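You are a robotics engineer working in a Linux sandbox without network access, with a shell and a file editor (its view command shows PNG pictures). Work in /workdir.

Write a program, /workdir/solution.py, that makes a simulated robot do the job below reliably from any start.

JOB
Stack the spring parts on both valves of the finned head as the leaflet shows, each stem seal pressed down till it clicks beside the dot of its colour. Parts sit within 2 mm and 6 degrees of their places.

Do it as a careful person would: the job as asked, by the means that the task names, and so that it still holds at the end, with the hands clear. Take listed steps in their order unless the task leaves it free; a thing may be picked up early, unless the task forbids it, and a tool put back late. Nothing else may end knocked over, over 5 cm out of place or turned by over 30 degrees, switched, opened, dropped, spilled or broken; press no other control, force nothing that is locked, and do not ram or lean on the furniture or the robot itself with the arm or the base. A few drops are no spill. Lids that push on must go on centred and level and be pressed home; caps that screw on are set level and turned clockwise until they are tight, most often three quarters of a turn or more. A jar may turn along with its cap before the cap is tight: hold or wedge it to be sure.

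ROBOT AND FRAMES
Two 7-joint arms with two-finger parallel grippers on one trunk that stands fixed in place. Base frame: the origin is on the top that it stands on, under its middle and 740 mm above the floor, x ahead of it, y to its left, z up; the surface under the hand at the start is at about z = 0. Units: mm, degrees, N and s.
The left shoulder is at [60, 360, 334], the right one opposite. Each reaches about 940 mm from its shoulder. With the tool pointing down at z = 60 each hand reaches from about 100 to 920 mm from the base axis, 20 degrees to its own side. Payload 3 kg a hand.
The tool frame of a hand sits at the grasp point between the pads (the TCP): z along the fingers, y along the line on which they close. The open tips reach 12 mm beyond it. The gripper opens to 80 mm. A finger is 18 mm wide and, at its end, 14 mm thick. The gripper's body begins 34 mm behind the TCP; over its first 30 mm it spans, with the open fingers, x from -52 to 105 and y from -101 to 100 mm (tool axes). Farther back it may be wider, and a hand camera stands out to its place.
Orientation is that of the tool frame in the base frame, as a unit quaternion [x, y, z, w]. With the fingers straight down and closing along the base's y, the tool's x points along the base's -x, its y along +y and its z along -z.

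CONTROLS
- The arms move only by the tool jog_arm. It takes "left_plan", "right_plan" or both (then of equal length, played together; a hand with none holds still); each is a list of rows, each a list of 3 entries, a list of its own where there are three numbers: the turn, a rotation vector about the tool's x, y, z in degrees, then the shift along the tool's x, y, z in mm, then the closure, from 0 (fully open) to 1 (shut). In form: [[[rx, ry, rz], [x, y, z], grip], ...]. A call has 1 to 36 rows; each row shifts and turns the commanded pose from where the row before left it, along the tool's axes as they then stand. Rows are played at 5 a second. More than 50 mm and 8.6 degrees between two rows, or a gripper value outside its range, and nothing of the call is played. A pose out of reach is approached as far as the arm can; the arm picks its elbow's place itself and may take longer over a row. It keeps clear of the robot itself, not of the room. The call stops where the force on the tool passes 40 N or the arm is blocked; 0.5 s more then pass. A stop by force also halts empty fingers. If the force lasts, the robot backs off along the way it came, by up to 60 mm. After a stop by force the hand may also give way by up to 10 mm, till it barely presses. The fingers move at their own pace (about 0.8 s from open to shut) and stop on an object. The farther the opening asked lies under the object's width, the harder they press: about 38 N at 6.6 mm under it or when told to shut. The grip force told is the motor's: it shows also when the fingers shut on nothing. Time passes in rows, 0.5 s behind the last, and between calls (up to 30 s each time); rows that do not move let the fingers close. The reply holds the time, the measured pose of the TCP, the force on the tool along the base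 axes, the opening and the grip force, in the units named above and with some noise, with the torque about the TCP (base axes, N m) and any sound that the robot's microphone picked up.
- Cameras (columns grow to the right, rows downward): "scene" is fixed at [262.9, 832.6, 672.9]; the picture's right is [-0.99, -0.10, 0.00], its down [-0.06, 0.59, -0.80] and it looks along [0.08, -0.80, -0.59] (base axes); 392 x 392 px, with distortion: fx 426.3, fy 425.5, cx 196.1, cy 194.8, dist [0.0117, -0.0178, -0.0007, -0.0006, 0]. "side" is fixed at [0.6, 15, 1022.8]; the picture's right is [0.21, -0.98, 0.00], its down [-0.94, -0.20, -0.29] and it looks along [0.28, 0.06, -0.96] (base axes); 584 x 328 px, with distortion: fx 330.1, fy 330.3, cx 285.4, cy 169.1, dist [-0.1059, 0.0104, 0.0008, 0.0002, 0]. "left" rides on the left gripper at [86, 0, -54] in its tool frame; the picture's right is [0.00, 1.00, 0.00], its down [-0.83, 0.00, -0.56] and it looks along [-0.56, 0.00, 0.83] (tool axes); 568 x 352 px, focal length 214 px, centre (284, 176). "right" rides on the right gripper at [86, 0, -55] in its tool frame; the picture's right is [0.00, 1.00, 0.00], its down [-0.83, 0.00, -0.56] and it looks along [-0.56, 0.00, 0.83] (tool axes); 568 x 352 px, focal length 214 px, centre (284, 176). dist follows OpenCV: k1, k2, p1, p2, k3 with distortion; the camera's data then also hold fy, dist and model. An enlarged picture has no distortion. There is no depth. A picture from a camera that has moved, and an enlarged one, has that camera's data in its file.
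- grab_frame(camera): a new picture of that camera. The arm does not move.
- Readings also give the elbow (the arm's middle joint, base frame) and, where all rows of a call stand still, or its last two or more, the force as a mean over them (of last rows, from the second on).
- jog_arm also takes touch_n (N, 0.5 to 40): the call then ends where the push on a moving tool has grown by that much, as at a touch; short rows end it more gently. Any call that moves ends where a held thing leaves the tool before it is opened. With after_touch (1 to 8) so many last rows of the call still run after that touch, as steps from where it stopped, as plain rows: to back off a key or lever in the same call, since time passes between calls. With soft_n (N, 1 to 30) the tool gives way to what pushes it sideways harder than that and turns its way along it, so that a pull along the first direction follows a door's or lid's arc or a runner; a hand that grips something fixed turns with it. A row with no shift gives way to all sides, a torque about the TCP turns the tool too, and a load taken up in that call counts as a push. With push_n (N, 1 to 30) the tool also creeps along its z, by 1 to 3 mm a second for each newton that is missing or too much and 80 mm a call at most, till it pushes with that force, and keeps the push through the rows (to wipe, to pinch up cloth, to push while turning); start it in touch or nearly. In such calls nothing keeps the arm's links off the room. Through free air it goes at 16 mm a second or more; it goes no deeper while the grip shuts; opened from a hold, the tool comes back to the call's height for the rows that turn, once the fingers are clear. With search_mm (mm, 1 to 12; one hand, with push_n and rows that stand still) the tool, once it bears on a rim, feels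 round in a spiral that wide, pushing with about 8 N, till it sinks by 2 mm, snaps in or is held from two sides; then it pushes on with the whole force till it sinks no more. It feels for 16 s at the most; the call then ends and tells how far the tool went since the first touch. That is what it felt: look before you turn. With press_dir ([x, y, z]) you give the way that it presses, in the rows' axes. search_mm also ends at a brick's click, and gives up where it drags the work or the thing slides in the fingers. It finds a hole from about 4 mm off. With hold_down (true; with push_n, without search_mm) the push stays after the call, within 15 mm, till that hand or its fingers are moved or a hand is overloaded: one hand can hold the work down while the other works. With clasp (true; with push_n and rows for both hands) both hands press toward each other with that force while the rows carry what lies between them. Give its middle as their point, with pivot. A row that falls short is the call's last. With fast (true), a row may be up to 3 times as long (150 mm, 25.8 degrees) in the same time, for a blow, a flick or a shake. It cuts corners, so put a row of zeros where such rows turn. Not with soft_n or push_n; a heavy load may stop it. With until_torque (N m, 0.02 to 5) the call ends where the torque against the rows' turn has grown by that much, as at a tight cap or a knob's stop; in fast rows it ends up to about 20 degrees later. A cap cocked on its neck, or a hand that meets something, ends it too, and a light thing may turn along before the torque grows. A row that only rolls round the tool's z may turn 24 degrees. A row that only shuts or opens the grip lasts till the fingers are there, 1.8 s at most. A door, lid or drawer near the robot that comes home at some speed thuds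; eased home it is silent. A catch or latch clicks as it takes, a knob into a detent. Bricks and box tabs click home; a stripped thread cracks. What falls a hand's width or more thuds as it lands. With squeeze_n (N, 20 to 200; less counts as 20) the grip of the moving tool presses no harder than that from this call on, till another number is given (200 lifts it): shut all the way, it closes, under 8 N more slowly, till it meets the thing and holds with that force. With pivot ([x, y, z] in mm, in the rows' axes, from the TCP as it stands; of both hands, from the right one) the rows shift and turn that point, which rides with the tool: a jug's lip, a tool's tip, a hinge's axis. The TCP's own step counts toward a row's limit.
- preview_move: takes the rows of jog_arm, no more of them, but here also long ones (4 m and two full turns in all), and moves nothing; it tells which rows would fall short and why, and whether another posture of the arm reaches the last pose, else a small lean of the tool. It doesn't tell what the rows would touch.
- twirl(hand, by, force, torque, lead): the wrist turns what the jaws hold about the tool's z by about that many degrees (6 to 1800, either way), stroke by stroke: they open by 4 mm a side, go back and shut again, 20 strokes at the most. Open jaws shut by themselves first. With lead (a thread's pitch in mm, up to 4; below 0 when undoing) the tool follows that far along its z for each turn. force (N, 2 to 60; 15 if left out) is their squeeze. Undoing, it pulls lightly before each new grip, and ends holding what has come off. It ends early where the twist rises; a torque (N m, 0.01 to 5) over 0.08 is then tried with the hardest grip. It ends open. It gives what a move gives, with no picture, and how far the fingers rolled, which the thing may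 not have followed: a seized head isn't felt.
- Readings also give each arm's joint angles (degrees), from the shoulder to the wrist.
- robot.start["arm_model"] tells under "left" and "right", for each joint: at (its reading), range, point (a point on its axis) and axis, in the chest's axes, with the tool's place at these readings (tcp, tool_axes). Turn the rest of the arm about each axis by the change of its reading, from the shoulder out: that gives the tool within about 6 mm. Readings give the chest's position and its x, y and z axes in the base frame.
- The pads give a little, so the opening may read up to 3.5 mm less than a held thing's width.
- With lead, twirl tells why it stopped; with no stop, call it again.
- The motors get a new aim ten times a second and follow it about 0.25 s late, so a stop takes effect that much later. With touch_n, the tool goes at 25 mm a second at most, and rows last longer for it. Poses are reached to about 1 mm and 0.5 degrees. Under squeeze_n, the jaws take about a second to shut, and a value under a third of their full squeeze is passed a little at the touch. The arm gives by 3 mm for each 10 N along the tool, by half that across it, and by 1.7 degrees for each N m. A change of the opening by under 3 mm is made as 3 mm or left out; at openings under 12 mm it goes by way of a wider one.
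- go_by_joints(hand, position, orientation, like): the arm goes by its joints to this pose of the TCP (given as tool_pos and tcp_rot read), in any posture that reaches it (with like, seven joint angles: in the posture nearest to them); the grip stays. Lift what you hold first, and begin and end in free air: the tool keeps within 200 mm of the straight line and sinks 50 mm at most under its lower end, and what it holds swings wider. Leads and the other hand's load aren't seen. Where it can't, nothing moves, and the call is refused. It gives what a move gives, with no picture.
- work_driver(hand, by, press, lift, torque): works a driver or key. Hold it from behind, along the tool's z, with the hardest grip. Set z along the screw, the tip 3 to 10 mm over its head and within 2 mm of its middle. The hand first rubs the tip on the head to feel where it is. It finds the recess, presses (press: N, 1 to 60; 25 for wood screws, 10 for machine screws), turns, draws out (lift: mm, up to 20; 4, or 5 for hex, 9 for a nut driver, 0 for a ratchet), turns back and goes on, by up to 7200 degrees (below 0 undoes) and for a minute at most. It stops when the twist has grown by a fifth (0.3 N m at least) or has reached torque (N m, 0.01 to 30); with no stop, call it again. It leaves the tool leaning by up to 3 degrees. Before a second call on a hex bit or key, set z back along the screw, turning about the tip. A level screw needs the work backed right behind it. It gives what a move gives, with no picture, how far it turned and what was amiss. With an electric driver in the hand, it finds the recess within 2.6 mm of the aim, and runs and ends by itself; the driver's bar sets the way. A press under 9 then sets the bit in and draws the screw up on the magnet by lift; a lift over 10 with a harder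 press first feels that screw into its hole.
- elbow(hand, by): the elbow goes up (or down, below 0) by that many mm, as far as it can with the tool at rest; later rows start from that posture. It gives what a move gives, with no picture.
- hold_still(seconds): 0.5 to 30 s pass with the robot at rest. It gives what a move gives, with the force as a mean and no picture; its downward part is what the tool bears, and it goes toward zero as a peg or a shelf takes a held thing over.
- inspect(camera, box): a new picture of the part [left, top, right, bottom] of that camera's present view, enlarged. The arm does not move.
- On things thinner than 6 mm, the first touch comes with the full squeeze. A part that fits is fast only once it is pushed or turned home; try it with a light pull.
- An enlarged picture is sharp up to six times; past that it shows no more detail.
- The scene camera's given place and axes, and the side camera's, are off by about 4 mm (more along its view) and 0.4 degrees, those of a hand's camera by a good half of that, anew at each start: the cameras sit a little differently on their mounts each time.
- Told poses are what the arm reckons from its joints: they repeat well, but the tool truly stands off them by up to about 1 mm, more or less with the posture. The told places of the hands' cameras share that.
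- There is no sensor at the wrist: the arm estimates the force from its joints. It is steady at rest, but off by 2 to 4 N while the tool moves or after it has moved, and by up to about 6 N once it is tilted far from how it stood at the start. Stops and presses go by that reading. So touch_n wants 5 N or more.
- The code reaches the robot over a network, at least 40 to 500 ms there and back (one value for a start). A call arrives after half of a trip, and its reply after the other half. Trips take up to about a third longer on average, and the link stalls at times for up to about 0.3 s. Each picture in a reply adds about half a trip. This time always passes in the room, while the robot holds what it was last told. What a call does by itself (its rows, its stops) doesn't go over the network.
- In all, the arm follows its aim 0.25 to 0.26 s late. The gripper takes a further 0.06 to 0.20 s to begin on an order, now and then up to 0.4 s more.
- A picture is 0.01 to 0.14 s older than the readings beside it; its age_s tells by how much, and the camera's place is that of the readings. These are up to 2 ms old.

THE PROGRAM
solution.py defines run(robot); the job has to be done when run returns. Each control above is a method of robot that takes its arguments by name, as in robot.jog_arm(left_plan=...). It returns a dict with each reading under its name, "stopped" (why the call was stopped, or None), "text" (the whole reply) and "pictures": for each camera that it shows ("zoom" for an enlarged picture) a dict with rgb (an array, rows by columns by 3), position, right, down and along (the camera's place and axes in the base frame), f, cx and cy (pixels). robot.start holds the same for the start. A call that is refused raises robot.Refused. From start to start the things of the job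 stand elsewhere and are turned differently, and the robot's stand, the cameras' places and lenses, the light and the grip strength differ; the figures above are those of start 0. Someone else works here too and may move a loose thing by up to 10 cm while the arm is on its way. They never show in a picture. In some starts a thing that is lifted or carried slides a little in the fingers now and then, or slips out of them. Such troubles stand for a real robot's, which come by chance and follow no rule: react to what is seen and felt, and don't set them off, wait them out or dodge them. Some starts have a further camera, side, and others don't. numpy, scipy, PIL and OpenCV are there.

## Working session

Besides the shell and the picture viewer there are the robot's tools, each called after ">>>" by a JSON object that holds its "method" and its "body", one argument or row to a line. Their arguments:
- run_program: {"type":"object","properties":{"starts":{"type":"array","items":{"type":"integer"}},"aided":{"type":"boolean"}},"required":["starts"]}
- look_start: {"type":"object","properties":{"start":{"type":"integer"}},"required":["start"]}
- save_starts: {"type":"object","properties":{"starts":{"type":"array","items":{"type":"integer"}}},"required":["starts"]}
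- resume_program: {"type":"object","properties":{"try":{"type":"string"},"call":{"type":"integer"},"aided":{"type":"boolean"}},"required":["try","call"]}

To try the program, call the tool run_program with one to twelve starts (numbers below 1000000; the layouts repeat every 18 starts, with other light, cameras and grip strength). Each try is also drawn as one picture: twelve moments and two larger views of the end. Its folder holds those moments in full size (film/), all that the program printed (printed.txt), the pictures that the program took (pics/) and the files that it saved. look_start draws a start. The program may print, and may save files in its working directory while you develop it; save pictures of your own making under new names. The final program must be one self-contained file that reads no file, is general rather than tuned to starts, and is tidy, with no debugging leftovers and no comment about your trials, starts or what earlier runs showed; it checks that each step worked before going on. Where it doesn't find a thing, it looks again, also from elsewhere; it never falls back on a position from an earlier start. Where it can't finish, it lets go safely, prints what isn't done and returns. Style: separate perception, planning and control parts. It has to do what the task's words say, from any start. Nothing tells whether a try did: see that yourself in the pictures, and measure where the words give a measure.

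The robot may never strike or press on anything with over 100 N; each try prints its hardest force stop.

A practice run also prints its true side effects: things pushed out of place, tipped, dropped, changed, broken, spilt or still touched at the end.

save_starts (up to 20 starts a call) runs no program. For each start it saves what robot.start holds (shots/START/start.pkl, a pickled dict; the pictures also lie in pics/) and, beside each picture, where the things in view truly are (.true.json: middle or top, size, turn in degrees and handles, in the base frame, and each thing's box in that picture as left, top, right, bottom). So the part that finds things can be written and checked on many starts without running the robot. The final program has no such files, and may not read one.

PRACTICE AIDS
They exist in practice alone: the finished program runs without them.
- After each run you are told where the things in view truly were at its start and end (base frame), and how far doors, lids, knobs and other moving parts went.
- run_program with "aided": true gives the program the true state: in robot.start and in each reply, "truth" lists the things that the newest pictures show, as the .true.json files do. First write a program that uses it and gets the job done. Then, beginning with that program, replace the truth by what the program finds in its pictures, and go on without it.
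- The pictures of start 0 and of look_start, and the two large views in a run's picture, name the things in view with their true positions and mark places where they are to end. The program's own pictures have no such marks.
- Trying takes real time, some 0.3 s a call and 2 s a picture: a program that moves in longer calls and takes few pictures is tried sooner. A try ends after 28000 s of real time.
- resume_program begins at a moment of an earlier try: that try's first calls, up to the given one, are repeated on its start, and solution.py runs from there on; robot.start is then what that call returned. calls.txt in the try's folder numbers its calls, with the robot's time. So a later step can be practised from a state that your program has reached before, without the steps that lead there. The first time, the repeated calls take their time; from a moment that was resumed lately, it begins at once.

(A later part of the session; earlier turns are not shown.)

```bash
cd /workdir; cat src/f_job.py
```

```text
class Lookout:
    """Aims the cameras and keeps the scene up to date."""

    def __init__(self, scene):
        self.scene = scene
        self.overviews = {}                     # for each arm, a view of the table with no part astray, and its parts

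    def sight_head(self, arm, guess, reach):
        """A view of the head's deck, and the head's pose if it is within reach of the guess."""
        screens = [(part.kind.shape, guess @ part.pose) for part in self.scene.stacked]
        if arm.held:
            screens.append((arm.held.kind.shape, arm.pose @ arm.held.pose))
        view = arm.zoom(guess.p, 58 + reach / 2, screens)
        if arm.correction:
            return view, view and fit_head(view, at_height(guess, DECK_Z), reach, 0.3)
        return view, view and fit_head(view, guess, reach, 3.0)

    def track_head(self, arm, reach=8):
        view, head = self.sight_head(arm, self.scene.head, reach)
        if not head:
            raise Mishap("the head isn't where it was")
        self.scene.head = head
        return view, head

    def sight(self, arm, kind, guesses, reach, doubt, screens, least=0.45):
        """The pose of a part of this kind near the guesses, or None."""
        places = np.array([guess.p for guess in guesses])
        view = arm.zoom(places.mean(0), kind.shape.extent + reach + norm(np.ptp(places, axis=0)) / 2, screens)
        return view and recognised(kind, locate(kind.shape, guesses, view, reach, doubt), [view], least)

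    def sight_again(self, arm, part):
        """The pose of a loose part, if it is still about where it was."""
        pose = self.sight(arm, part.kind, spun(part.kind.shape, part.pose), 8, leeway((20, 20, 0.3), 1),
                          self.scene.screens(but=part), 0.35)
        return pose and Pose(pose.p, part.pose.R)

    def sight_offered(self, arm, giver):
        """The pose of the part that the other hand holds out, or None."""
        part = giver.held.carried(giver.pose)
        return self.sight(arm, part.kind, spun(part.kind.shape, part.pose), 6, leeway(1.5, 3),
                          [(Boxes(finger_boxes(giver.width)), giver.pose)], 0.3)

    def sight_on_valve(self, arm, kind, colour):
        """The pose of a part of this kind on the valve, in its place or somewhat higher, or None."""
        guesses = [pose for rise in (0, 6, 12)
                   for pose in spun(kind.shape, Pose(self.scene.on_valve(colour, kind.place + rise)))]
        return self.sight(arm, kind, guesses, 4, leeway((0.2, 0.2, 4), 3), self.scene.screens())

    def track_held(self, arm):
        """Note where the held part is now. Tells whether it has slid or tilted in the fingers."""
        kind, before = arm.held.kind, arm.pose @ arm.held.pose
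        guesses = [guess for tilt in (0, -8, 8, -16, 16)
                   for guess in spun(kind.shape, before.turned(arm.pose.R[:, 1] * tilt))]
        view = arm.zoom(before.p, kind.shape.extent + 6, self.scene.screens())
        fit = locate(kind.shape, guesses, view, 8, leeway((0.6, 0.5, 4), (1, 5, 1), arm.pose.R))
        moved = norm(fit.pose.p - before.p) > 1.5 or angle_between(fit.pose.axis, before.axis) > 2.5
        if fit.score < max(0.4, agreement(kind.shape, before, view) + 0.05 * moved):
            return False
        arm.held = Part(kind, arm.pose.inv() @ Pose(fit.pose.p, fit.pose.R if moved else before.R))
        return moved

    def aim(self, arm, pose):
        """Take the hand to a pose to look from. Tells whether there was room and a way."""
        obstacles = self.scene.obstacles()
        return clearance(arm.shape, [pose], obstacles) > 15 and arm.travel(pose, obstacles)

    def find_head(self, arm, view):
        heads = (self.sight_head(arm, guess, 12)[1] for guess in head_guesses(view, self.scene.leaflet)[:4])
        return next(filter(None, heads), None)

    def spots(self, view, cue, kind):
        return likely_spots(view, cue, kind, self.scene.head, self.scene.leaflet, self.scene.parts())

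    def stray_spots(self, arm, view, kind):
        """Where a part of this kind may be that has left its peg, the likeliest first."""
        spots, likeness = [self.scene.handled[kind]], view.likeness(kind)
        earlier, parts = self.overviews.get(arm, (None, []))
        if earlier and norm(earlier.camera.p - view.camera.p) < 10:
            spots += self.spots(view, view.change(earlier, parts + self.scene.parts()), kind)[:2]
        spots += self.spots(view, likeness, kind)[:3]
        spots += [self.scene.on_valve(colour, kind.place + 6) for colour in VALVES]
        spots += self.spots(view, 2 * likeness * view.detail(), kind)[:2]
        return [spot for spot in spots if spot[1] * arm.side > -170]

    def find_stock(self, arm, view, kind, count):
        """Look for parts of this kind that stand on their pegs, till the scene has count of them."""
        scene = self.scene
        for spot in self.spots(view, view.likeness(kind), kind)[:7]:
            free = all(norm((part.pose.p - spot)[:2]) > part.kind.shape.radius for part in scene.loose)
            if free and spot[2] < DECK_Z and len(scene.of_kind(kind)) < count:
                pose = self.sight(arm, kind, spun(kind.shape, Pose(spot)), 12, leeway((20, 20, 0.3), 1), scene.screens())
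                if pose:
                    scene.loose.append(Part(kind, at_height(settled(kind.shape, pose), kind.stock_z)))

    def find_trays(self, arm):
        scene = self.scene
        for tray in TRAYS:
            for guess in tray_guesses(tray, scene.loose)[:1] + [scene.trays.get(tray)] * (tray in scene.trays):
                view = arm.zoom(guess.p, 115, scene.screens())
                fit = view and locate(tray, [guess], view, 5, leeway((5, 5, 0.01), 0.01))
                if fit and fit.score > 0.25:
                    scene.trays[tray] = fit.pose
                    break

    def examine(self, arm, kind, spot):
        """Look for a part of this kind near the spot, however it lies, from near and from two sides."""
        scene, views, lines = self.scene, [], []
        for pose, line in close_up_poses(scene, spot, arm.side, arm.mount.p):
            if len(views) < 2 and all(angle_between(line, other) > 35 for other in lines) and self.aim(arm, pose):
                views.append(arm.zoom(spot, kind.shape.extent + 22, scene.screens()))
                views[-1].heed_only(kind)
                lines.append(line)
        for _ in range(3 if len(views) == 2 else 0):
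            fit = pin_down(kind.shape, spot, views, scene.room_at)
            twin = scene.twin(Part(kind, fit.pose))
            if not twin:
                if recognised(kind, fit, views, 0.4):
                    scene.loose.append(Part(kind, settled(kind.shape, fit.pose)))
                return
            for view in views:
                view.blot_out(view.edge_field, twin.points)

    def survey(self, arm, wanted):
        """Find the leaflet, the head and the wanted parts: a list of kinds, the next one first."""
        scene, leaflet, head, examined = self.scene, None, None, []

        def missing(kind):
            return len(scene.of_kind(kind)) < wanted.count(kind)

        poses = survey_poses()
        for pose in poses:
            if not self.aim(arm, pose):
                continue
            view = arm.look()
            leaflet = leaflet or find_leaflet(view)
            scene.leaflet = leaflet or scene.leaflet
            head = head or scene.leaflet and self.find_head(arm, view)
            if not head:
                continue
            scene.head = head
            if not wanted:
                return
            for kind in sorted(set(wanted) - set(scene.handled), key=lambda kind: -kind.shape.extent):
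                self.find_stock(arm, view, kind, wanted.count(kind))
            self.find_trays(arm)
            kind = wanted[0]
            if kind in scene.handled and not arm.held:
                for spot in self.stray_spots(arm, view, kind):
                    if missing(kind) and all(norm(spot - other) > 12 for other in examined):
                        examined.append(spot)
                        self.examine(arm, kind, spot)
            if arm.held or not missing(kind):
                if pose is poses[0]:
                    self.overviews[arm] = view, scene.parts()
                return
        if not head or not scene.of_kind(wanted[0]):
            raise Mishap(f"the {wanted[0].name if head else 'head'} can't be found")

    def calibrate(self, arm):
        """Learn where the camera truly sits, by looking at the head from several sides."""
        sightings = []
        for group in calibration_poses(self.scene, arm.side):
            if any(self.aim(arm, pose) for pose in group):
                sightings.append(self.track_head(arm, 12))
        if len(sightings) < 4:
            raise Mishap("the head can't be seen from enough sides")
        correction, misfit = calibrate(sightings)
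        if misfit > 0.45:
            raise Mishap("the head moved while it was looked at")
        arm.correction = correction


class Job:
    """The leaflet's steps, one part at a time, each with the arm that reaches across to it."""

    MOVES, MISHAPS = 60, 11                     # the most that one step may take

    def __init__(self, robot):
        self.robot = robot
        self.arms = [Arm(robot, name) for name in ("left", "right")]
        self.arm = self.arms[0]                 # the working one; the other is parked
        self.scene = Scene()
        self.lookout = Lookout(self.scene)
        self.todo = list(STEPS)
        self.surveyed = self.clicked = False

    @property
    def other(self):
        return self.arms[self.arm is self.arms[0]]

    def do(self):
        for arm in self.arms:
            arm.move(at_height(arm.aim, 420))
        self.park(self.other)
        while self.todo:
            self.do_step(*self.todo[0])
            self.todo.pop(0)

    def do_step(self, kind, colour):
        """Make one move after another till a part of this kind is seen in its place on that valve."""
        self.scene.tried, self.clicked, mishaps = [], False, 0
        for _ in range(self.MOVES):
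            try:
                self.advance(kind, colour)
            except (Mishap, self.robot.Refused) as mishap:
                print(f"Looking again: {mishap}")
                self.surveyed, mishaps = False, mishaps + 1
            if self.tick_off(kind, colour):
                return
            if mishaps > self.MISHAPS:
                break
        raise Mishap(f"the {kind.name} can't be brought home")

    def advance(self, kind, colour):
        held = self.arm.held
        if not all(arm.correction for arm in self.arms):
            self.calibrate()
        elif not (self.surveyed and (held or self.scene.of_kind(kind))):
            self.survey()
        elif not held:
            self.fetch(kind)
        elif is_stackable(held):
            self.stack(colour)
        elif not (is_passable(held) and self.hand_over()):
            self.set_down()

    def tick_off(self, kind, colour):
        """Tells whether a part of this kind is home on that valve, and notes it as stacked."""
        scene = self.scene
        for part in scene.of_kind(kind):
            if scene.is_home(part, colour) and (self.clicked or kind not in SEALS.values()):
                scene.loose.remove(part)
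                scene.stacked.append(part.carried(scene.head.inv()))
                return True
        return False

    def withdraw(self):
        """Take the working hand up and away from the things."""
        arm = self.arm
        if arm.aim.p[2] < DECK_Z + 100:
            arm.move(arm.aim.shifted(Z * 55))
        if not arm.travel(survey_poses()[0], self.scene.obstacles()):
            arm.move(at_height(arm.aim, 340))

    def park(self, arm):
        arm.move(tool_pose((480, -400 * arm.side, 500), 0))

    def change_arms(self):
        self.withdraw()
        self.park(self.arm)
        self.arm = self.other

    def calibrate(self):
        if self.arm.correction:
            self.change_arms()
        self.withdraw()
        self.lookout.survey(self.arm, [])
        self.lookout.calibrate(self.arm)

    def survey(self):
        """Look the table over. If that fails, it is the other hand's turn: it sees things from another side."""
        self.withdraw()
        try:
            self.lookout.survey(self.arm, [kind for kind, _ in self.todo[bool(self.arm.held):]])
        except Mishap:
            if not self.arm.held:
                self.change_arms()
            raise
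        self.surveyed = True

    def approach(self, kind):
        """Bring a hand over a part of this kind. Gives the part and the grasp."""
        scene = self.scene
        for part in scene.of_kind(kind):
            for arm in sorted(self.arms, key=lambda arm: -arm.side * part.pose.p[1] - 100 * (arm is self.arm)):
                if arm is not self.arm and grasps(scene, part, arm.side):
                    self.change_arms()
                    self.survey()
                for grasp in grasps(scene, part, arm.side) if arm is self.arm else []:
                    if arm.travel(grasp.lead_in[0], scene.obstacles(), grasp.lead_in[1:], grasp.opening):
                        return part, grasp
        scene.loose = []
        raise Mishap(f"no hand can get at the {kind.name}")

    def fetch(self, kind):
        part, grasp = self.approach(kind)
        arm, scene = self.arm, self.scene
        pose = self.lookout.sight_again(arm, part)
        scene.handled[kind] = part.pose.p
        scene.loose = [other for other in scene.loose if pose and other is not part]
        if not pose:
            raise Mishap(f"the {kind.name} isn't where it was")
        stops = [stop.shifted(pose.p - part.pose.p) for stop in grasp.lead_in[1:]]
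        scene.tried.append(stops[-1])
        arm.feel_way(*stops)
        arm.grip(grasp.held.carried(stops[-1]), not is_askew(grasp.held))
        arm.go(arm.aim.shifted(Z * 55))

    def set_down(self):
        """Leave the held part on the table, where it can be taken in a better way."""
        arm, scene = self.arm, self.scene
        for tool in resting_places(scene, arm.held, arm.side):
            if arm.travel(tool.shifted(Z * 25), scene.obstacles(), [tool]):
                arm.move(tool.shifted(-Z), touch_n=7)
                scene.handled[arm.held.kind] = arm.pose @ arm.held.pose.p
                arm.let_go()
                self.surveyed = False
                return
        raise Mishap(f"there is no room to set the {arm.held.kind.name} down")

    def meet(self, giver, taker):
        """Hold the part out before the other hand. Tells whether both got there."""
        obstacles, opening = self.scene.obstacles(), 2 * giver.held.kind.shape.radius + 12
        for give, take in meetings(giver.held, giver.side):
            if giver.travel(give, obstacles) and taker.travel(take.shifted(-50 * take.axis), obstacles, [take], opening):
                return True
        return False

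    def hand_over(self):
        """Let the other hand take the held part the right way up. Tells whether it could."""
        giver, taker, kind = self.arm, self.other, self.arm.held.kind
        try:
            pose = self.meet(giver, taker) and self.lookout.sight_offered(taker, giver)
            if pose:
                take = Pose(pose.p - kind.take * taker.aim.axis, taker.aim.R)
                taker.feel_way(take.shifted(-25 * take.axis), take)
                taker.grip(Part(kind, pose))
                giver.let_go()
                self.arm = taker
            return bool(pose)
        finally:
            idle = self.other
            idle.move(idle.aim.shifted(-70 * idle.aim.axis))
            self.park(idle)

    def carry(self, colour):
        """Bring the held part over the valve. Gives the tool's yaw there."""
        arm, scene, kind = self.arm, self.scene, self.arm.held.kind
        for yaw in place_yaws(scene, arm.held, colour, arm.side):
            over, home = (holding_at(arm.held, scene.on_valve(colour, height), yaw)
                          for height in (hover_height(kind), release_height(arm.held)))
            if arm.travel(over, scene.obstacles(), [home]):
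                return yaw
        raise Mishap(f"there is no way to the valve for the {kind.name}")

    def lower(self, holding):
        """Take the held part down the valve by feel. holding(height) is the tool's pose on the way."""
        arm, kind = self.arm, self.arm.held.kind
        arm.go(holding(hover_height(kind)), holding(kind.entry + 4), touch_n=7)
        arm.settle()
        arm.go(holding(kind.entry + 3))
        if arm.opening:
            arm.move(holding(kind.entry - 4), touch_n=7)
        goal = holding(release_height(arm.held))
        for _ in range(2):
            arm.tighten(kind)
            if arm.move(goal, touch_n=14) or arm.pose.p[2] < goal.p[2] + kind.drop:
                return
        if kind not in SEALS.values():
            arm.push(8, 1, search_mm=2)
            if arm.pose.p[2] > goal.p[2] + kind.drop:
                raise Mishap(f"the {kind.name} doesn't go on")

    def click(self, colour):
        """Press the held seal till it clicks. That takes a firm grip, and one high on the seal."""
        arm, kind = self.arm, self.arm.held.kind
        for force, regrip in ((25, False), (28, False), (30, True), (30, True)):
            if "snap" in arm.heard:
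                break
            if regrip:
                seal = Part(kind, Pose(self.scene.on_valve(colour, kind.place + 3)))
                arm.let_go()
                arm.go(at_height(arm.aim, seal.pose.p[2] + kind.hold), touch_n=8)
                arm.grip(seal)
            arm.tighten(kind)
            arm.push(force, 2.4)
        self.clicked = "snap" in arm.heard
        if not self.clicked:
            raise Mishap(f"the {kind.name} didn't click")

    def stack(self, colour):
        arm, scene, kind = self.arm, self.scene, self.arm.held.kind
        yaw = self.carry(colour)
        self.lookout.track_head(arm)
        if self.lookout.track_held(arm):
            return
        scene.handled[kind] = scene.on_valve(colour, kind.place)
        arm.heard = ""
        self.lower(lambda height: holding_at(arm.held, scene.on_valve(colour, height), yaw))
        if kind in SEALS.values():
            self.click(colour)
        arm.let_go()
        arm.go(at_height(arm.aim, DECK_Z + 100))
        arm.settle()
        self.lookout.track_head(arm)
        pose = self.lookout.sight_on_valve(arm, kind, colour)
        if not pose or not scene.is_home(Part(kind, pose), colour):
            raise Mishap(f"the {kind.name} isn't seen in its place")
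        scene.loose.append(Part(kind, pose))

    def finish(self):
        """Leave nothing in the fingers, and take the hand away."""
        for move in [self.withdraw, self.set_down] * bool(self.arm.held) + [self.withdraw]:
            with suppress(Mishap, self.robot.Refused):
                move()


def run(robot):
    job = Job(robot)
    try:
        job.do()
    except (Mishap, robot.Refused) as trouble:
        print(f"Giving up: {trouble}. Not done:",
              ", ".join(f"{kind.name} by the {colour} dot" for kind, colour in job.todo))
    job.finish()
```

```bash
cd /workdir; cat src/d_plan.py
```

```text
# ======================================================================================
# Planning
# ======================================================================================

DOWN = np.diag([-1.0, 1.0, -1.0])               # fingers down, camera toward the robot
YAWS = np.arange(-30, 211, 15)                  # of the right hand; the left one's are mirrored
PALM = 34.0                                     # how far behind the TCP the hand's body begins
ASIDE = (0, 6, -6, 12, -12, 8, -8, 17, -17)          # how far off the pads' middle a part may be held
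SHOULDER = vec(60, 360, 0)                      # the left arm's foot
MOST_PITCH = 28                                 # of a hand that sets a part down


def slab(half_length, half_width, corner, levels):
    """Points in a slab with round corners."""
    points = grid(spread(-half_length, half_length, 10), spread(-half_width, half_width, 10), levels)
    inner = vec(half_length, half_width, np.inf) - corner
    beyond = points - np.clip(points, -inner, inner)
    return points - unit(beyond) * np.maximum(np.linalg.norm(beyond, axis=1, keepdims=True) - corner, 0)


MAST_POINTS = np.concatenate([grid(spread(0, 82, 12), spread(-24, 24, 12), spread(0, 102, 15))]
                             + [circle(42 if z < 70 else 24, z * Z, 16)[0] for z in spread(0, 600, 15)])
FENCE_POINTS = grid([680], spread(-600, 600, 20), spread(0, 500, 20))       # the table's far edge
HEAD_POINTS = np.concatenate([slab(75, 60, 22, [-50, -39, -27, -15]), slab(81, 16, 0, [-42, -30, -18]),
                              slab(58, 39, 14, [-8, 0])]
                             + [circle(3.5, valve + z * Z, 6)[0] for valve in VALVES.values()
                                for z in spread(0, STEM_TOP, 8)])
LEAFLET_POINTS = np.array([t * LEAFLET_TOP + y * Y for t in spread(0, 1, 0.04)
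                           for y in spread(-LEAFLET_WIDTH / 2 - 8, LEAFLET_WIDTH / 2 + 8, 12)])


@dataclass(eq=False)
class Part:
    kind: Kind
    pose: Pose

    @property
    def points(self):
        return self.pose @ self.kind.shape.hull

    def carried(self, frame):
        return Part(self.kind, frame @ self.pose)


class Scene:
    """What is known of the things on the table. Stacked parts are kept in the head's frame."""

    def __init__(self):
        self.leaflet = self.head = None
        self.trays = {}                         # the pose of each
        self.loose, self.stacked = [], []
        self.handled = {}                       # for each kind that was reached for, where such a part was last
        self.tried = []                         # the tool's poses in the grasps of this step

    def of_kind(self, kind):
        """The loose parts of this kind, the nearest to the head first."""
        return sorted((part for part in self.loose if part.kind is kind),
                      key=lambda part: norm(part.pose.p - self.head.p))

    def parts(self, but=None):
        return [part for part in self.loose if part is not but] + [part.carried(self.head) for part in self.stacked]

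    def screens(self, but=None):
        return [(part.kind.shape, part.pose) for part in self.parts(but)] + [(HEAD, self.head)] * bool(self.head)

    def obstacles(self, but=None):
        """Points on all things but the trays."""
        fixed = [(Pose(), MAST_POINTS), (Pose(), FENCE_POINTS), (self.head, HEAD_POINTS), (self.leaflet, LEAFLET_POINTS)]
        return np.concatenate([pose @ points for pose, points in fixed if pose]
                              + [part.points for part in self.parts(but)])

    def tray_points(self):
        return np.concatenate([np.zeros((0, 3))] + [pose @ tray.points() for tray, pose in self.trays.items()])

    def ground(self, points):
        """The height of the table or the tray's floor under each point."""
        height = np.zeros(len(points))
        for tray, pose in self.trays.items():
            height[np.all(np.abs((pose.inv() @ points)[:, :2]) < tray.HALF, 1)] = tray.FLOOR
        return height

    def room_at(self, point):
        """How far the point is from the head and from the leaflet, which both have lines like a part's."""
        q = self.leaflet.inv() @ point
        before = norm(np.cross(q * (1, 0, 1), unit(LEAFLET_TOP))) if abs(q[1]) < LEAFLET_WIDTH / 2 else np.inf
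        return min(before, HEAD_BODY.distance(self.head.inv() @ point))

    def on_valve(self, colour, height):
        return self.head @ (VALVES[colour] + height * Z)

    def twin(self, part):
        """The known part that is in this part's place, or None."""
        known = self.loose + [other.carried(self.head) for other in self.stacked if other.kind is part.kind]
        return next((other for other in known if norm(other.pose.p - part.pose.p) < 0.6 * other.kind.shape.radius), None)

    def is_home(self, part, colour):
        off = part.pose.p - self.on_valve(colour, part.kind.place)
        return norm(off[:2]) < 1.8 and abs(off[2]) < part.kind.slack and part.pose.lean < 5.5


def tool_pose(point, yaw, pitch=0.0):
    """With a positive pitch, the camera's side of the hand is the higher one."""
    return Pose(point, turn(Z * yaw) @ DOWN @ turn(Y * pitch))


def at_height(pose, z):
    return pose.shifted(Z * (z - pose.p[2]))


def tilt_of(tool):
    """The rotation vector that takes the fingers from straight down to where they point."""
    return rotvec(swing(-Z, tool.axis))


def yaw_of(tool, side):
    """The tool's yaw, in the range that this side's wrist turns through."""
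    closing = turn(-tilt_of(tool)) @ tool.R[:, 1]
    return wrapped(bearing(closing) - 90 - 90 * side) + 90 * side


def hand_shape(opening, held=None):
    boxes = HAND_BODY + finger_boxes(opening)
    if held:
        boxes.append(tuple(zip(held.points.min(0), held.points.max(0))))
    return Boxes(boxes)


def hang(shape, tool):
    """How far the shape reaches down under the TCP."""
    return -float((shape.corners @ tool.R[2]).min())


def clearance(shape, tools, obstacles, enough=25.0):
    """The least gap between the obstacles and the shape at any of these poses."""
    low, high = shape.corners.min(0) - enough, shape.corners.max(0) + enough
    least = enough
    for tool in tools:
        points = tool.inv() @ obstacles
        least = shape.distance(points[np.all((points > low) & (points < high), 1)]).min(initial=least)
    return least


def path(start, stops, side, step, turn_step=8.0):
    """Poses in small steps through the stops, turning the way that the wrist allows."""
    poses = []
    for a, b in zip([start] + stops, stops):
        yaws = vec(yaw_of(a, side), yaw_of(b, side))
        tilts = np.array([tilt_of(a), tilt_of(b)])
        angle = abs(yaws[1] - yaws[0]) + norm(tilts[1] - tilts[0])
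        count = int(np.ceil(max(norm(b.p - a.p) / step, angle / turn_step) - 1e-6))
        for t in np.arange(1, count + 1) / max(count, 1):
            mix = vec(1 - t, t)
            poses.append(tool_pose(mix @ (a.p, b.p), mix @ yaws).turned(mix @ tilts))
    return poses


def ways(start, goal, side, shape, obstacles):
    """Clear ways from start to goal, the simplest first: up, across over all loose things, and down.

    Beside the other arm's shoulder there is no room to rise or to turn, so some ways rise and sink
    on a slant, and some turn the hand over the middle of the table.
    """
    margin = min(8.0, clearance(shape, [start], obstacles) - 2.0, max(clearance(shape, [goal], obstacles) - 2.0, 0.0))
    over = DECK_Z + STEM_TOP + 10 + max(hang(shape, start), hang(shape, goal))
    slants = [(0, 80) if pose.p[2] < over - 15 else (0,) for pose in (start, goal)]
    for middle, leave, arrive in product((None, over + 60, 340), *slants):
        up, down = (at_height(pose.shifted(X * slant), max(pose.p[2], over))
                    for pose, slant in ((start, leave), (goal, arrive)))
        turning = [Pose((280, 0, middle), pose.R) for pose in (start, goal) if middle]
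        stops = [up, *turning, down, goal]
        if clearance(shape, path(start, stops, side, 15, 6), obstacles, 12) >= margin:
            yield stops


def place_costs(scene, side):
    """For each yaw, how far the camera is from the side of the head that has the dots."""
    best = bearing(scene.head.R[:, 1])
    return {side * yaw: abs(wrapped(side * yaw - best)) for yaw in YAWS}


def slant(held):
    """How far the held part is turned from upright in a hand that points down."""
    return 180 - held.pose.lean


def bite(held):
    """The length of the part's wall that lies between the pads."""
    wall = held.pose @ np.outer(np.arange(*held.kind.shape.wall, 0.25), Z)
    deepest = TIP - 0.5 - 3 * held.pose.axis[0] ** 2
    return 0.25 * np.sum((np.abs(wall[:, 0]) < PAD - 0.5) & (wall[:, 2] < deepest) & (wall[:, 2] > -7))


def finger_reach(held):
    """How far up the held part, from its middle, the fingers reach."""
    axis = held.pose.axis
    return PAD * abs(axis[0]) + TIP * max(axis[2], 0) - held.pose.p @ axis


def is_askew(held):
    """Whether the pads meet the part anywhere but on its wall. Such a hold only serves to move it aside."""
    return abs(held.pose.axis[1]) > 0.1


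def half_width(held):
    return held.points[:, 1].max() if is_askew(held) else held.kind.shape.radius


def has_bite(held):
    return held.pose.p[2] < 9 if is_askew(held) else bite(held) >= held.kind.bite


def is_stackable(held):
    return slant(held) < 17 and not is_askew(held)


def is_passable(held):
    """Whether the other hand can take the part from this one the right way up."""
    lying = abs(slant(held) - 90) < 13 and held.pose.axis[0] < 0 and not held.kind.shape.is_flat
    return (lying or slant(held) > 160) and finger_reach(held) < held.kind.share + 0.6 and not is_askew(held)


def resting_slant(held):
    """How the held part can be left on the table: upright (0), else lying (90) or upside down (180)."""
    shape = held.kind.shape
    if slant(held) < MOST_PITCH + 0.75 * bearing((shape.height / 2, shape.radius)):
        return 0
    return 90 if slant(held) < 135 and not shape.is_flat else 180


def detour(held):
    """The cost of what has to be done before a part that is held like this can be stacked."""
    if is_askew(held):
        return 2800
    if is_stackable(held):
        return 20 * slant(held)
    if is_passable(held):
        return 1100 + 20 * min(abs(slant(held) - 90), 180 - slant(held))
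    return 2200 if resting_slant(held) else 700 + 10 * slant(held)


@dataclass
class Grasp:
    tool: Pose
    opening: float
    held: Part                                  # in the tool's frame

    @property
    def lead_in(self):
        """The stops from where the camera has a last look at the part."""
        near = self.tool.shifted(-15 * self.tool.axis)
        return [near.shifted(Z * 30), near, self.tool]


def grip_attitudes(pose, side):
    """Orientations of the tool; where a small roll will do, with the pads on opposite sides of the part's wall."""
    for yaw in side * YAWS:
        level = tool_pose(pose.p, yaw).R
        askew = level[:, 1] @ pose.axis
        if abs(askew) < 0.14 + 0.2 * pose.axis[2] ** 2:
            level = swing(level[:, 1], unit(level[:, 1] - askew * pose.axis)) @ level
        for pitch in (0, 8, -8, 16, -16, 24, -24, 32, 44):
            yield level @ turn(Y * pitch)


def holds(kind, attitude):
    """The ways to hold a part that is turned like this in the hand, each with a cost."""
    if kind.shape.reversible and attitude[2, 2] + 0.25 * np.sign(attitude[0, 2]) > 0:
        attitude = attitude * (1, -1, -1)
    centred = Part(kind, Pose(R=attitude))
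    if is_askew(centred):
        for x, z in product(ASIDE[:5], (0, 7)):
            yield detour(centred) + 40 * abs(x) + 20 * z, centred.carried(Pose((x, 0, z)))
        return
    for back in (0, 2, -2, 4, -4, 7):
        held = centred.carried(Pose(Z * (kind.hold * abs(attitude[2, 2]) + back)))
        to_share = held.pose.axis * (finger_reach(held) - kind.share)
        for cost, shift in [(1, to_share)] * (slant(held) > 75) + [(40 * abs(x), X * x) for x in ASIDE]:
            shifted = held.carried(Pose(shift))
            if has_bite(shifted):
                yield detour(shifted) + 60 * abs(back) + cost, shifted


def grasp_of(scene, part, R, held, travel):
    """The grasp with the tool turned like R and the part held like that, or as deep as the ground allows."""
    opening = 2 * (half_width(held) + travel)
    corners = Pose(part.pose.p - R @ held.pose.p, R) @ hand_shape(opening).corners
    held = held.carried(Pose(Z * max((scene.ground(corners) + 0.4 - corners[:, 2]).max() / -R[2, 2], 0)))
    return Grasp(Pose(part.pose.p - R @ held.pose.p, R), opening, held)


def crowding(grasp, groups):
    """A cost for how near the hand comes to each group of obstacles; infinite if it would touch one."""
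    far, near, last = grasp.lead_in
    least_half = 0 if is_askew(grasp.held) else grasp.held.kind.shape.radius + 1.5
    shutting, hand = Boxes(finger_boxes(grasp.opening, grasp.opening / 2 - least_half)), hand_shape(grasp.opening)
    gaps = np.full(len(groups), 12.0)
    for shape, tool, grace in [(shutting, last, 1)] + [(hand, tool, 0) for tool in (last, near, near.shifted(Z * 15), far)]:
        gaps = np.minimum(gaps, [clearance(shape, [tool], points, 12) + grace for points in groups])
        if gaps.min() < 0.3:
            return np.inf
    return np.sum(300 / (gaps + 0.5))


def grasps(scene, part, side):
    """Grasps of the part where it lies, the best first. Those that have failed cost more."""
    groups = [points[np.linalg.norm((points - part.pose.p)[:, :2], axis=1) < 130 + points[:, 2]]
              for points in (scene.obstacles(but=part), scene.tray_points())]
    costs = place_costs(scene, side)
    options = []
    for number, R in enumerate(grip_attitudes(part.pose, side)):
        tool = Pose(part.pose.p, R)
        failures = sum(norm(old.p - tool.p) < 25 and abs(old.R[:, 1] @ R[:, 1]) > 0.95 for old in scene.tried)
        effort = abs(yaw_of(tool, side) - min(costs, key=costs.get)) + 5 * norm(tilt_of(tool)) + 400 * failures
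        options += [(effort + cost + tight, number, R, held, travel) for cost, held in holds(part.kind, R.T @ part.pose.R)
                    for travel, tight in ((6, 0), (3, 120), (2, 300))]
    best = {}
    for cost, number, R, held, travel in sorted(options, key=lambda option: option[0]):
        least = best[number][0] if number in best else np.inf
        if cost + 50 < least:
            grasp = grasp_of(scene, part, R, held, travel)
            cost += crowding(grasp, groups) + 300 / (bite(grasp.held) + 0.5) if has_bite(grasp.held) else np.inf
            if cost < least:
                best[number] = cost, grasp
    return [grasp for _, grasp in sorted(best.values(), key=lambda option: option[0])]


def holding_like(held, point, attitude, axis):
    """The tool pose near that attitude that has the held part's middle at the point, and along the axis."""
    R = swing(attitude @ held.pose.axis, axis) @ attitude
    return Pose(point - R @ held.pose.p, R)


def holding_at(held, point, yaw):
    return holding_like(held, point, tool_pose(point, yaw).R, Z)


def hover_height(kind):
    return STEM_TOP + 12 + kind.shape.height / 2


def release_height(held):
    """How deep over the deck the hand can take the part: the palm has to stay over the stem."""
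    return max(held.kind.release, STEM_TOP + 2 - PALM - held.pose.p[2])


def place_yaws(scene, held, colour, side):
    """Yaws at which the hand can take the held part down the valve, the best first."""
    shape = hand_shape(2 * held.kind.shape.radius + 6)
    obstacles = scene.obstacles()
    beside = np.linalg.norm((obstacles - scene.on_valve(colour, 0))[:, :2], axis=1) > 17
    heights = spread(release_height(held), hover_height(held.kind), 15)
    options = []
    for yaw, cost in place_costs(scene, side).items():
        tools = [holding_at(held, scene.on_valve(colour, height), yaw) for height in heights]
        raised = obstacles[beside & (obstacles[:, 2] > DECK_Z + 1)]
        gap = clearance(shape, tools, raised, 8)
        if gap > 1.5:
            options.append((cost + 12 * (8 - gap), yaw))
    return [yaw for _, yaw in sorted(options)]


def resting_places(scene, held, side):
    """Tool poses that have the held part on a free patch of the table, the best first."""
    obstacles = np.concatenate([scene.obstacles(), scene.tray_points()])
    spots = grid(spread(200, 440, 20), spread(-400, 400, 20), [0])
    spots = spots[(np.linalg.norm(np.abs(spots) - SHOULDER, axis=1) > 260) & (spots[:, 1] * side > -150)]
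    needed = np.where(obstacles[:, 2] < 22, 45, 115)
    room = np.array([(np.linalg.norm((obstacles - spot)[:, :2], axis=1) - needed).min() for spot in spots])
    costs = np.linalg.norm(spots - (320, 100 * side, 0), axis=1) - 12 * np.minimum(room, 15)
    pitch = np.sign(held.pose.axis[0]) * np.clip(slant(held) - resting_slant(held), -MOST_PITCH, MOST_PITCH)
    shape = hand_shape(2 * half_width(held) + 8)
    points = np.concatenate([shape.corners, held.points])
    for spot, yaw in product(spots[np.argsort(costs)[:40:4]], (0, 180 * side)):
        tool = tool_pose(spot, yaw, pitch)
        tool = tool.shifted(-Z * (tool @ points)[:, 2].min())
        if clearance(shape, [tool, tool.shifted(Z * 25)], obstacles) > 6:
            yield tool


def meetings(held, side):
    """Poses of this hand and of the other one at which the other can take the held part upright."""
    lying = slant(held) < 135
    lean, yaws = (45, {1: 90, -1: 90}) if lying else (90, {1: -25, -1: 65})
    for point in (vec(340, 0, 260), vec(320, 0, 300), vec(380, 0, 380)):
        give, take = (tool_pose(point, s * yaws[s]).turned(X * s * lean) for s in (side, -side))
        yield holding_like(held, point, give.R, -take.axis), take.shifted(-take.axis * held.kind.take)


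def survey_poses():
    """Where the hand looks over the table from: first all of it, then its parts from nearer."""
    return [tool_pose((290, 0, 360), 0, 14)] + [tool_pose((x, y, 320), 0, 14) for x, y in
                                                ((300, 170), (300, -170), (380, 0), (250, 0))]


def close_up_poses(scene, spot, side, camera):
    """Poses over the spot, each with the direction that the camera then has from it; first those with a clear line."""
    obstacles = scene.obstacles() - spot
    options = []
    for aside, yaw in product((0, 75, -75), (180, 135, 90, 45, 0, -30, 210)):
        pose = tool_pose((spot[0], spot[1], max(135, spot[2] + 90)), side * yaw) @ Pose(Y * aside)
        line = unit(pose @ camera - spot)
        ahead = obstacles[obstacles @ line > 25]
        options.append((np.any(np.linalg.norm(np.cross(ahead, line), axis=1) < 9), pose, line))
    return [option[1:] for option in sorted(options, key=lambda option: option[0])]


def calibration_poses(scene, side):
    """Groups of poses over the head. One of each group shows it from another side or height."""
    def group(height, yaws):
        return [tool_pose(scene.head.p + (x, 0, height), side * yaw) for yaw in yaws for x in (0, 35, -35)]
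    first, middle, last = (0, 20, 40, 60), (100, 80, 120), (175, 155, 195, 135)
    return [group(260, first), group(260, last), group(105, last), group(105, middle), group(105, first)]
```

```bash
cd /workdir; cat src/a_geometry.py src/b_models.py
```

```text
"""Stack the spring parts on both valves of the finned head.

The leaflet's order is: seats, stem seals (each pressed till it clicks, beside the dot of its
colour), inner springs, outer springs, retainers.

The file has five parts: geometry, the models of the things, perception (pictures to poses),
planning (poses to clear ways) and control (the arms, and the job itself).
Units are mm, degrees, N and s. Poses are in the base frame unless a name says otherwise.
"""
from contextlib import suppress
from dataclasses import dataclass
from functools import cached_property
from itertools import combinations, product

import cv2
import numpy as np
from scipy.optimize import least_squares
from scipy.spatial.transform import Rotation


# ======================================================================================
# Geometry
# ======================================================================================

X, Y, Z = np.eye(3)


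def vec(*values):
    return np.array(values, float)


def unit(v):
    return v / np.maximum(np.linalg.norm(v, axis=-1, keepdims=True), 1e-9)


def norm(v):
    return float(np.linalg.norm(v))


def turn(rotvec):
    """The rotation matrix of a rotation vector in degrees."""
    return Rotation.from_rotvec(np.radians(rotvec)).as_matrix()


def rotvec(matrix):
    return np.degrees(Rotation.from_matrix(matrix).as_rotvec())


def swing(a, b):
    """The smallest rotation that takes the unit vector a to b."""
    axis = np.cross(a, b)
    return turn(unit(axis) * np.degrees(np.arctan2(norm(axis), a @ b)))


def angle_between(a, b):
    return float(np.degrees(np.arccos(np.clip(a @ b, -1, 1))))


def bearing(v):
    return float(np.degrees(np.arctan2(v[1], v[0])))


def wrapped(angle):
    return (angle + 180.0) % 360.0 - 180.0


def grid(xs, ys, zs):
    return np.array(list(product(xs, ys, zs)), float)


def spread(low, high, step):
    return np.linspace(low, high, int(np.ceil((high - low) / step)) + 1)


class Pose:
    """A rigid frame. pose @ other chains two frames; pose @ points carries points out of it."""

    def __init__(self, p=(0, 0, 0), R=None):
        self.p = np.array(p, float)
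        self.R = np.eye(3) if R is None else np.array(R, float)

    def __matmul__(self, other):
        if isinstance(other, Pose):
            return Pose(self.R @ other.p + self.p, self.R @ other.R)
        return np.asarray(other, float) @ self.R.T + self.p

    def inv(self):
        return Pose(-self.R.T @ self.p, self.R.T)

    def shifted(self, by):
        return Pose(self.p + by, self.R)

    def turned(self, by):
        """Turned about its own origin by a rotation vector in the outer frame."""
        return Pose(self.p, turn(by) @ self.R)

    @property
    def axis(self):
        return self.R[:, 2]

    @property
    def lean(self):
        """The angle between its z and the vertical."""
        return angle_between(self.axis, Z)

    def flipped(self):
        return Pose(self.p, self.R * (1, -1, -1))


# ======================================================================================
# Models. Each shape tells which points are inside it and which edges it shows to an eye,
# both in its own frame.
# ======================================================================================

def circle(radius, centre, count):
    """Points on a level circle, and the tangents there."""
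    a = np.arange(count) * 2 * np.pi / count
    c, s, zero = np.cos(a), np.sin(a), np.zeros(count)
    return centre + radius * np.stack([c, s, zero], 1), np.stack([-s, c, zero], 1)


def joined(curves):
    return tuple(np.concatenate(parts) for parts in zip(*curves))


class Shape:
    """It lies within a cylinder of its radius and height about its frame's origin."""

    @property
    def extent(self):
        return float(np.hypot(self.radius, self.height / 2))

    @cached_property
    def hull(self):
        return np.concatenate([circle(self.radius, z * Z, 16)[0] for z in spread(-self.height / 2, self.height / 2, 8)])

    @property
    def is_flat(self):
        return self.height < self.radius


class Turned(Shape):
    """A solid of revolution, from its section: corners (radius, z), z from its underside."""

    GRAIN = 0.05
    spins, reversible = (0,), False

    def __init__(self, section):
        section = np.array(section, float)
        self.radius, self.height = section[:, 0].max(), np.ptp(section[:, 1])
        self.section = section - (0, self.height / 2)
        size = np.ceil(vec(self.height, self.radius) / self.GRAIN).astype(int) + 2
        filled = cv2.fillPoly(np.zeros(size, np.uint8), [np.rint(section / self.GRAIN).astype(np.int32)], 1)
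        self.filled = cv2.erode(filled, np.ones((3, 3)), borderValue=0).astype(bool)
        self.wall = np.sort(self.section[self.section[:, 0] == self.radius, 1])

    def inside(self, q):
        row = np.rint((q[..., 2] + self.height / 2) / self.GRAIN).astype(int)
        col = np.rint(np.hypot(q[..., 0], q[..., 1]) / self.GRAIN).astype(int)
        rows, cols = self.filled.shape
        return self.filled[np.clip(row, 0, rows - 1), np.clip(col, 0, cols - 1)]

    def edges(self, eye, up):
        curves = [circle(r, z * Z, int(16 + 3.5 * r)) for r, z in self.section]
        distance = np.hypot(eye[0], eye[1])
        if np.ptp(self.wall) > 5 and distance > 2 * self.radius:
            for side in (-1, 1):
                a = np.arctan2(eye[1], eye[0]) + side * np.arccos(self.radius / distance)
                line = [(self.radius * np.cos(a), self.radius * np.sin(a), z)
                        for z in np.arange(self.wall[0] + 0.5, self.wall[1])]
                curves.append((np.array(line), np.tile(Z, (len(line), 1))))
        return joined(curves)

    def skin(self, eye):
        """Points amid its faces."""
        middles = (self.section + np.roll(self.section, 1, 0)) / 2
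        lengths = np.linalg.norm(self.section - np.roll(self.section, 1, 0), axis=1)
        return np.concatenate([circle(r, z * Z, int(r * length / 2) + 1)[0]
                               for (r, z), length in zip(middles, lengths)])


class Coil(Shape):
    """A right-handed spring. The wire's middle line climbs by rise; its end turns climb less."""

    spins, reversible = tuple(range(0, 360, 20)), True

    def __init__(self, radius, height, middle, wire, turns, rise, end_turns, end_rise, shiny=False):
        self.radius, self.height, self.middle, self.wire = radius, height, middle, wire
        self.turns, self.shiny, self.wall = turns, shiny, vec(-height / 2, height / 2)
        self.knots = (vec(0, end_turns, turns - end_turns, turns),
                      vec(0, end_rise, rise - end_rise, rise) - rise / 2)
        t = np.arange(0.02, turns, 1 / 37)
        self.line = self.at(t)
        self.tangents = unit(self.at(t + 0.01) - self.at(t - 0.01))

    def at(self, t):
        a = 2 * np.pi * t
        return np.stack([self.middle * np.cos(a), self.middle * np.sin(a), np.interp(t, *self.knots)], -1)

    def inside(self, q):
        phase = np.arctan2(q[..., 1], q[..., 0]) / (2 * np.pi) % 1
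        t = np.rint(np.interp(q[..., 2], *self.knots[::-1]) - phase) + phase
        t += 1.0 * (t < 0) - 1.0 * (t > self.turns)
        across = np.hypot(q[..., 0], q[..., 1]) - self.middle
        return np.hypot(across, q[..., 2] - np.interp(t, *self.knots)) < 0.93 * self.wire

    def edges(self, eye, up):
        out = unit(np.cross(self.tangents, eye - self.line))
        out, line, tangents = joined([(side * out, self.line, self.tangents) for side in (-1, 1)])
        keep = (out @ up > -0.2) | (not self.shiny)     # a shiny wire's underside mirrors the ground
        return (line + self.wire * out)[keep], tangents[keep]

    def skin(self, eye):
        return self.line + self.wire * unit(eye - self.line)


class Boxes(Shape):
    """Boxes along the frame's axes, each as its ranges in x, y and z."""

    def __init__(self, ranges):
        ranges = np.sort(np.array(ranges, float), axis=2)
        self.middles, self.halves = ranges.mean(2), np.ptp(ranges, axis=2) / 2
        signs = np.array([(x, y, z) for x in (-1, 1) for y in (-1, 1) for z in (-1, 1)])
        self.corners = (self.middles[:, None] + signs * self.halves[:, None]).reshape(-1, 3)
        self.radius, self.height = np.linalg.norm(self.corners, axis=1).max(), 0.0

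    def inside(self, q):
        return np.all(np.abs(q[..., None, :] - self.middles) < self.halves, -1).any(-1)

    def distance(self, q):
        beyond = np.abs(q[..., None, :] - self.middles) - self.halves
        return (np.linalg.norm(np.maximum(beyond, 0), axis=-1) + np.minimum(beyond.max(-1), 0)).min(-1)


TIP, PAD = 12.6, 9.0                            # the fingers' reach beyond the TCP, and half their width
FULL_OPENING = 80.0
HAND_BODY = [((-32, 32), (-102, 102), (-100, -34)),
             ((-53, 0), (-45, 45), (-100, -42)),
             ((0, 107), (-40, 40), (-110, -45)),
             ((0, 116), (-40, 40), (-110, -58)),
             ((-60, 60), (-60, 60), (-280, -100))]


def finger_boxes(opening, travel=0.0):
    """The room that the fingers take up as each shuts by that travel."""
    half = opening / 2
    return [box for side in (-1, 1) for box in (
        ((-PAD - 0.3, PAD + 0.3), side * vec(half - travel - 0.4, half + 14.5), (-7, TIP)),
        ((-11, 11), side * vec(half - travel + 7, half + 28), (-37, -7)))]


DECK_Z = 58.0                                   # the head's top face over the table
STEM_TOP = 49.0                                 # over the deck
VALVES = {"red": vec(29, 0, 0), "green": vec(-29, 0, 0)}
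DOTS = {colour: valve + (0, -26, 0.15) for colour, valve in VALVES.items()}
LEAFLET_WIDTH, LEAFLET_TOP = 420.0, vec(135, 0, 265)    # its top, from the middle of its front foot


class Head(Shape):
    """The finned head: origin amid the deck, x from the green valve to the red one."""

    radius, height = 34.0, 100.0
    holes = [vec(x, y, -0.35) for x in (-48, 48) for y in (-27, 27)]

    def inside(self, q):
        r, z = np.hypot(np.abs(q[..., 0]) - VALVES["red"][0], q[..., 1]), q[..., 2]
        return (z > 0) & (z < STEM_TOP + 1) & (r < np.where(z < 15, 7, 4.5))

    def edges(self, eye, up):
        return joined([circle(5.3, dot, 48) for dot in DOTS.values()]
                      + [circle(2.97, hole, 20) for hole in self.holes])


HEAD = Head()
HEAD_BODY = Boxes([((-x, x), (-y, y), (-DECK_Z, top)) for x, y, top in ((75, 45, -15), (60, 60, -15), (55, 36, -4))])


@dataclass(frozen=True, eq=False)
class Kind:
    """A kind of part. Heights are those of its middle."""
    name: str
    shape: object
    tint: object        # how well a colour (red over green, green over blue, lightness) suits it
    least_tint: float
    stock_z: float      # its height in its tray
    hold: float         # how far over its middle the TCP grips it
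    bite: float         # the least length of its wall that the pads need
    share: float        # how far up from its middle the fingers may reach when they pass it on
    take: float         # how far over its middle the other hand's TCP then grips it
    entry: float        # its height over the deck when it comes to the first close fit
    release: float      # its height over the deck when the fingers let it go
    drop: float         # how far short of that they may let it go
    place: float        # its height over the deck when it is in place
    slack: float = 1.8  # how far from that height it may seem to be
    clarity: float = 1  # how well its edges show
    soft: bool = False  # it squashes in a firm grip, unless there is a peg in it


def seal_kind(colour, tint):
    section = [(6.1, 0), (7.47, 0), (7.47, 8.5), (7, 9.9), (6.2, 11.2), (5.75, 12), (3.55, 12), (3.55, 7), (6.1, 7)]
    return Kind(f"{colour} stem seal", Turned(section), tint, 0.25, stock_z=11, hold=8, bite=3.5, share=-1.2,
                take=11.6, entry=48, release=13, drop=8, place=13, soft=True)


SEAT = Kind("spring seat",
            Turned([(6.2, 0), (15.45, 0), (15.45, 2.5), (11.08, 2.5), (11.08, 4), (10.08, 5), (6.2, 5)]),
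            lambda u, v, light: np.minimum(v - u, 0.3) + np.minimum(light + 0.1, 0), -0.3,
            stock_z=15.5, hold=8, bite=0.7, share=4, take=8, entry=16.5, release=2.5, drop=2.5, place=2.5)
SEALS = {"red": seal_kind("red", lambda u, v, light: u - np.abs(v)),
         "green": seal_kind("green", lambda u, v, light: -u + np.minimum(v, 0))}
INNER = Kind("inner spring", Coil(11, 35, 9.67, 1.0, 7.0, 32.15, 0.9, 1.47, shiny=True),
             lambda u, v, light: 0.5 - np.abs(u) - np.abs(v), 0.15,
             stock_z=22.5, hold=10, bite=8, share=-4, take=13, entry=36.5, release=22.5, drop=4, place=22.5,
             slack=4.5, clarity=0.8)
OUTER = Kind("outer spring", Coil(15, 40, 13.09, 1.73, 5.6, 37.3, 1.08, 3.4),
             lambda u, v, light: np.minimum(-v, 0.1 - u), 0.2,
             stock_z=25, hold=12, bite=8, share=-4, take=13, entry=60, release=22.5, drop=4, place=22.5)
RETAINER = Kind("spring retainer",
                Turned([(3.9, 0), (8.5, 0), (8.5, 6), (14.43, 6), (14.43, 8.5), (14.05, 9), (5.13, 9)]),
                lambda u, v, light: -0.5 * light - np.abs(u + 0.1) - np.abs(v + 0.05), -0.33,
                stock_z=15.5, hold=10, bite=1.2, share=7, take=10, entry=53.5, release=45.5, drop=2.5, place=41)


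class Tray(Shape):
    """A tray: origin under its middle, x along it. Rows of two pegs hold the parts."""

    HALF, RIM, FLOOR = vec(90, 65), 10.0, 5.0
    radius, height = 0.0, 0.0

    def __init__(self, *rows):
        """Each row is its x, its kinds, and the radius and the top of each step of its pegs."""
        self.slots = [(vec(x, y, 0), kinds) for x, kinds, _ in rows for y in (-28, 28)]
        self.steps = [(vec(x, y, top), radius) for x, _, steps in rows for y in (-28, 28) for radius, top in steps]

    def inside(self, q):
        return np.zeros(q.shape[:-1], bool)

    def outline(self, inset, corner):
        """Points and tangents along the rim's top, that far in from its outside, but for the corners."""
        curves = []
        for (along, across), side in product(((0, 1), (1, 0)), (-1, 1)):
            t, tangent = np.arange(corner - self.HALF[along], self.HALF[along] - corner + 1, 2.5), np.eye(3)[along]
            points = t[:, None] * tangent + side * (self.HALF[across] - inset) * np.eye(3)[across] + self.RIM * Z
            curves.append((points, np.tile(tangent, (len(t), 1))))
        return joined(curves)

    def edges(self, eye, up):
        return joined([self.outline(0, 12), self.outline(3, 12)] + [circle(r, top, 20) for top, r in self.steps])

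    def points(self):
        """Points on all that stands out of its floor."""
        return np.concatenate([self.outline(0, 3)[0], self.outline(3, 3)[0]]
                              + [circle(r, top, 16)[0] for top, r in self.steps])


TRAYS = [Tray((-55, [SEAT], [(10, 13), (5.7, 18)]), (0, list(SEALS.values()), [(5.3, 10), (3, 17)]),
              (55, [RETAINER], [(7.5, 11), (3, 18)])),
         Tray((-35, [INNER], [(7.6, 15)]), (35, [OUTER], [(10.3, 15)]))]

STEPS = [(kind or SEALS[colour], colour) for kind in (SEAT, None, INNER, OUTER, RETAINER) for colour in VALVES]
```

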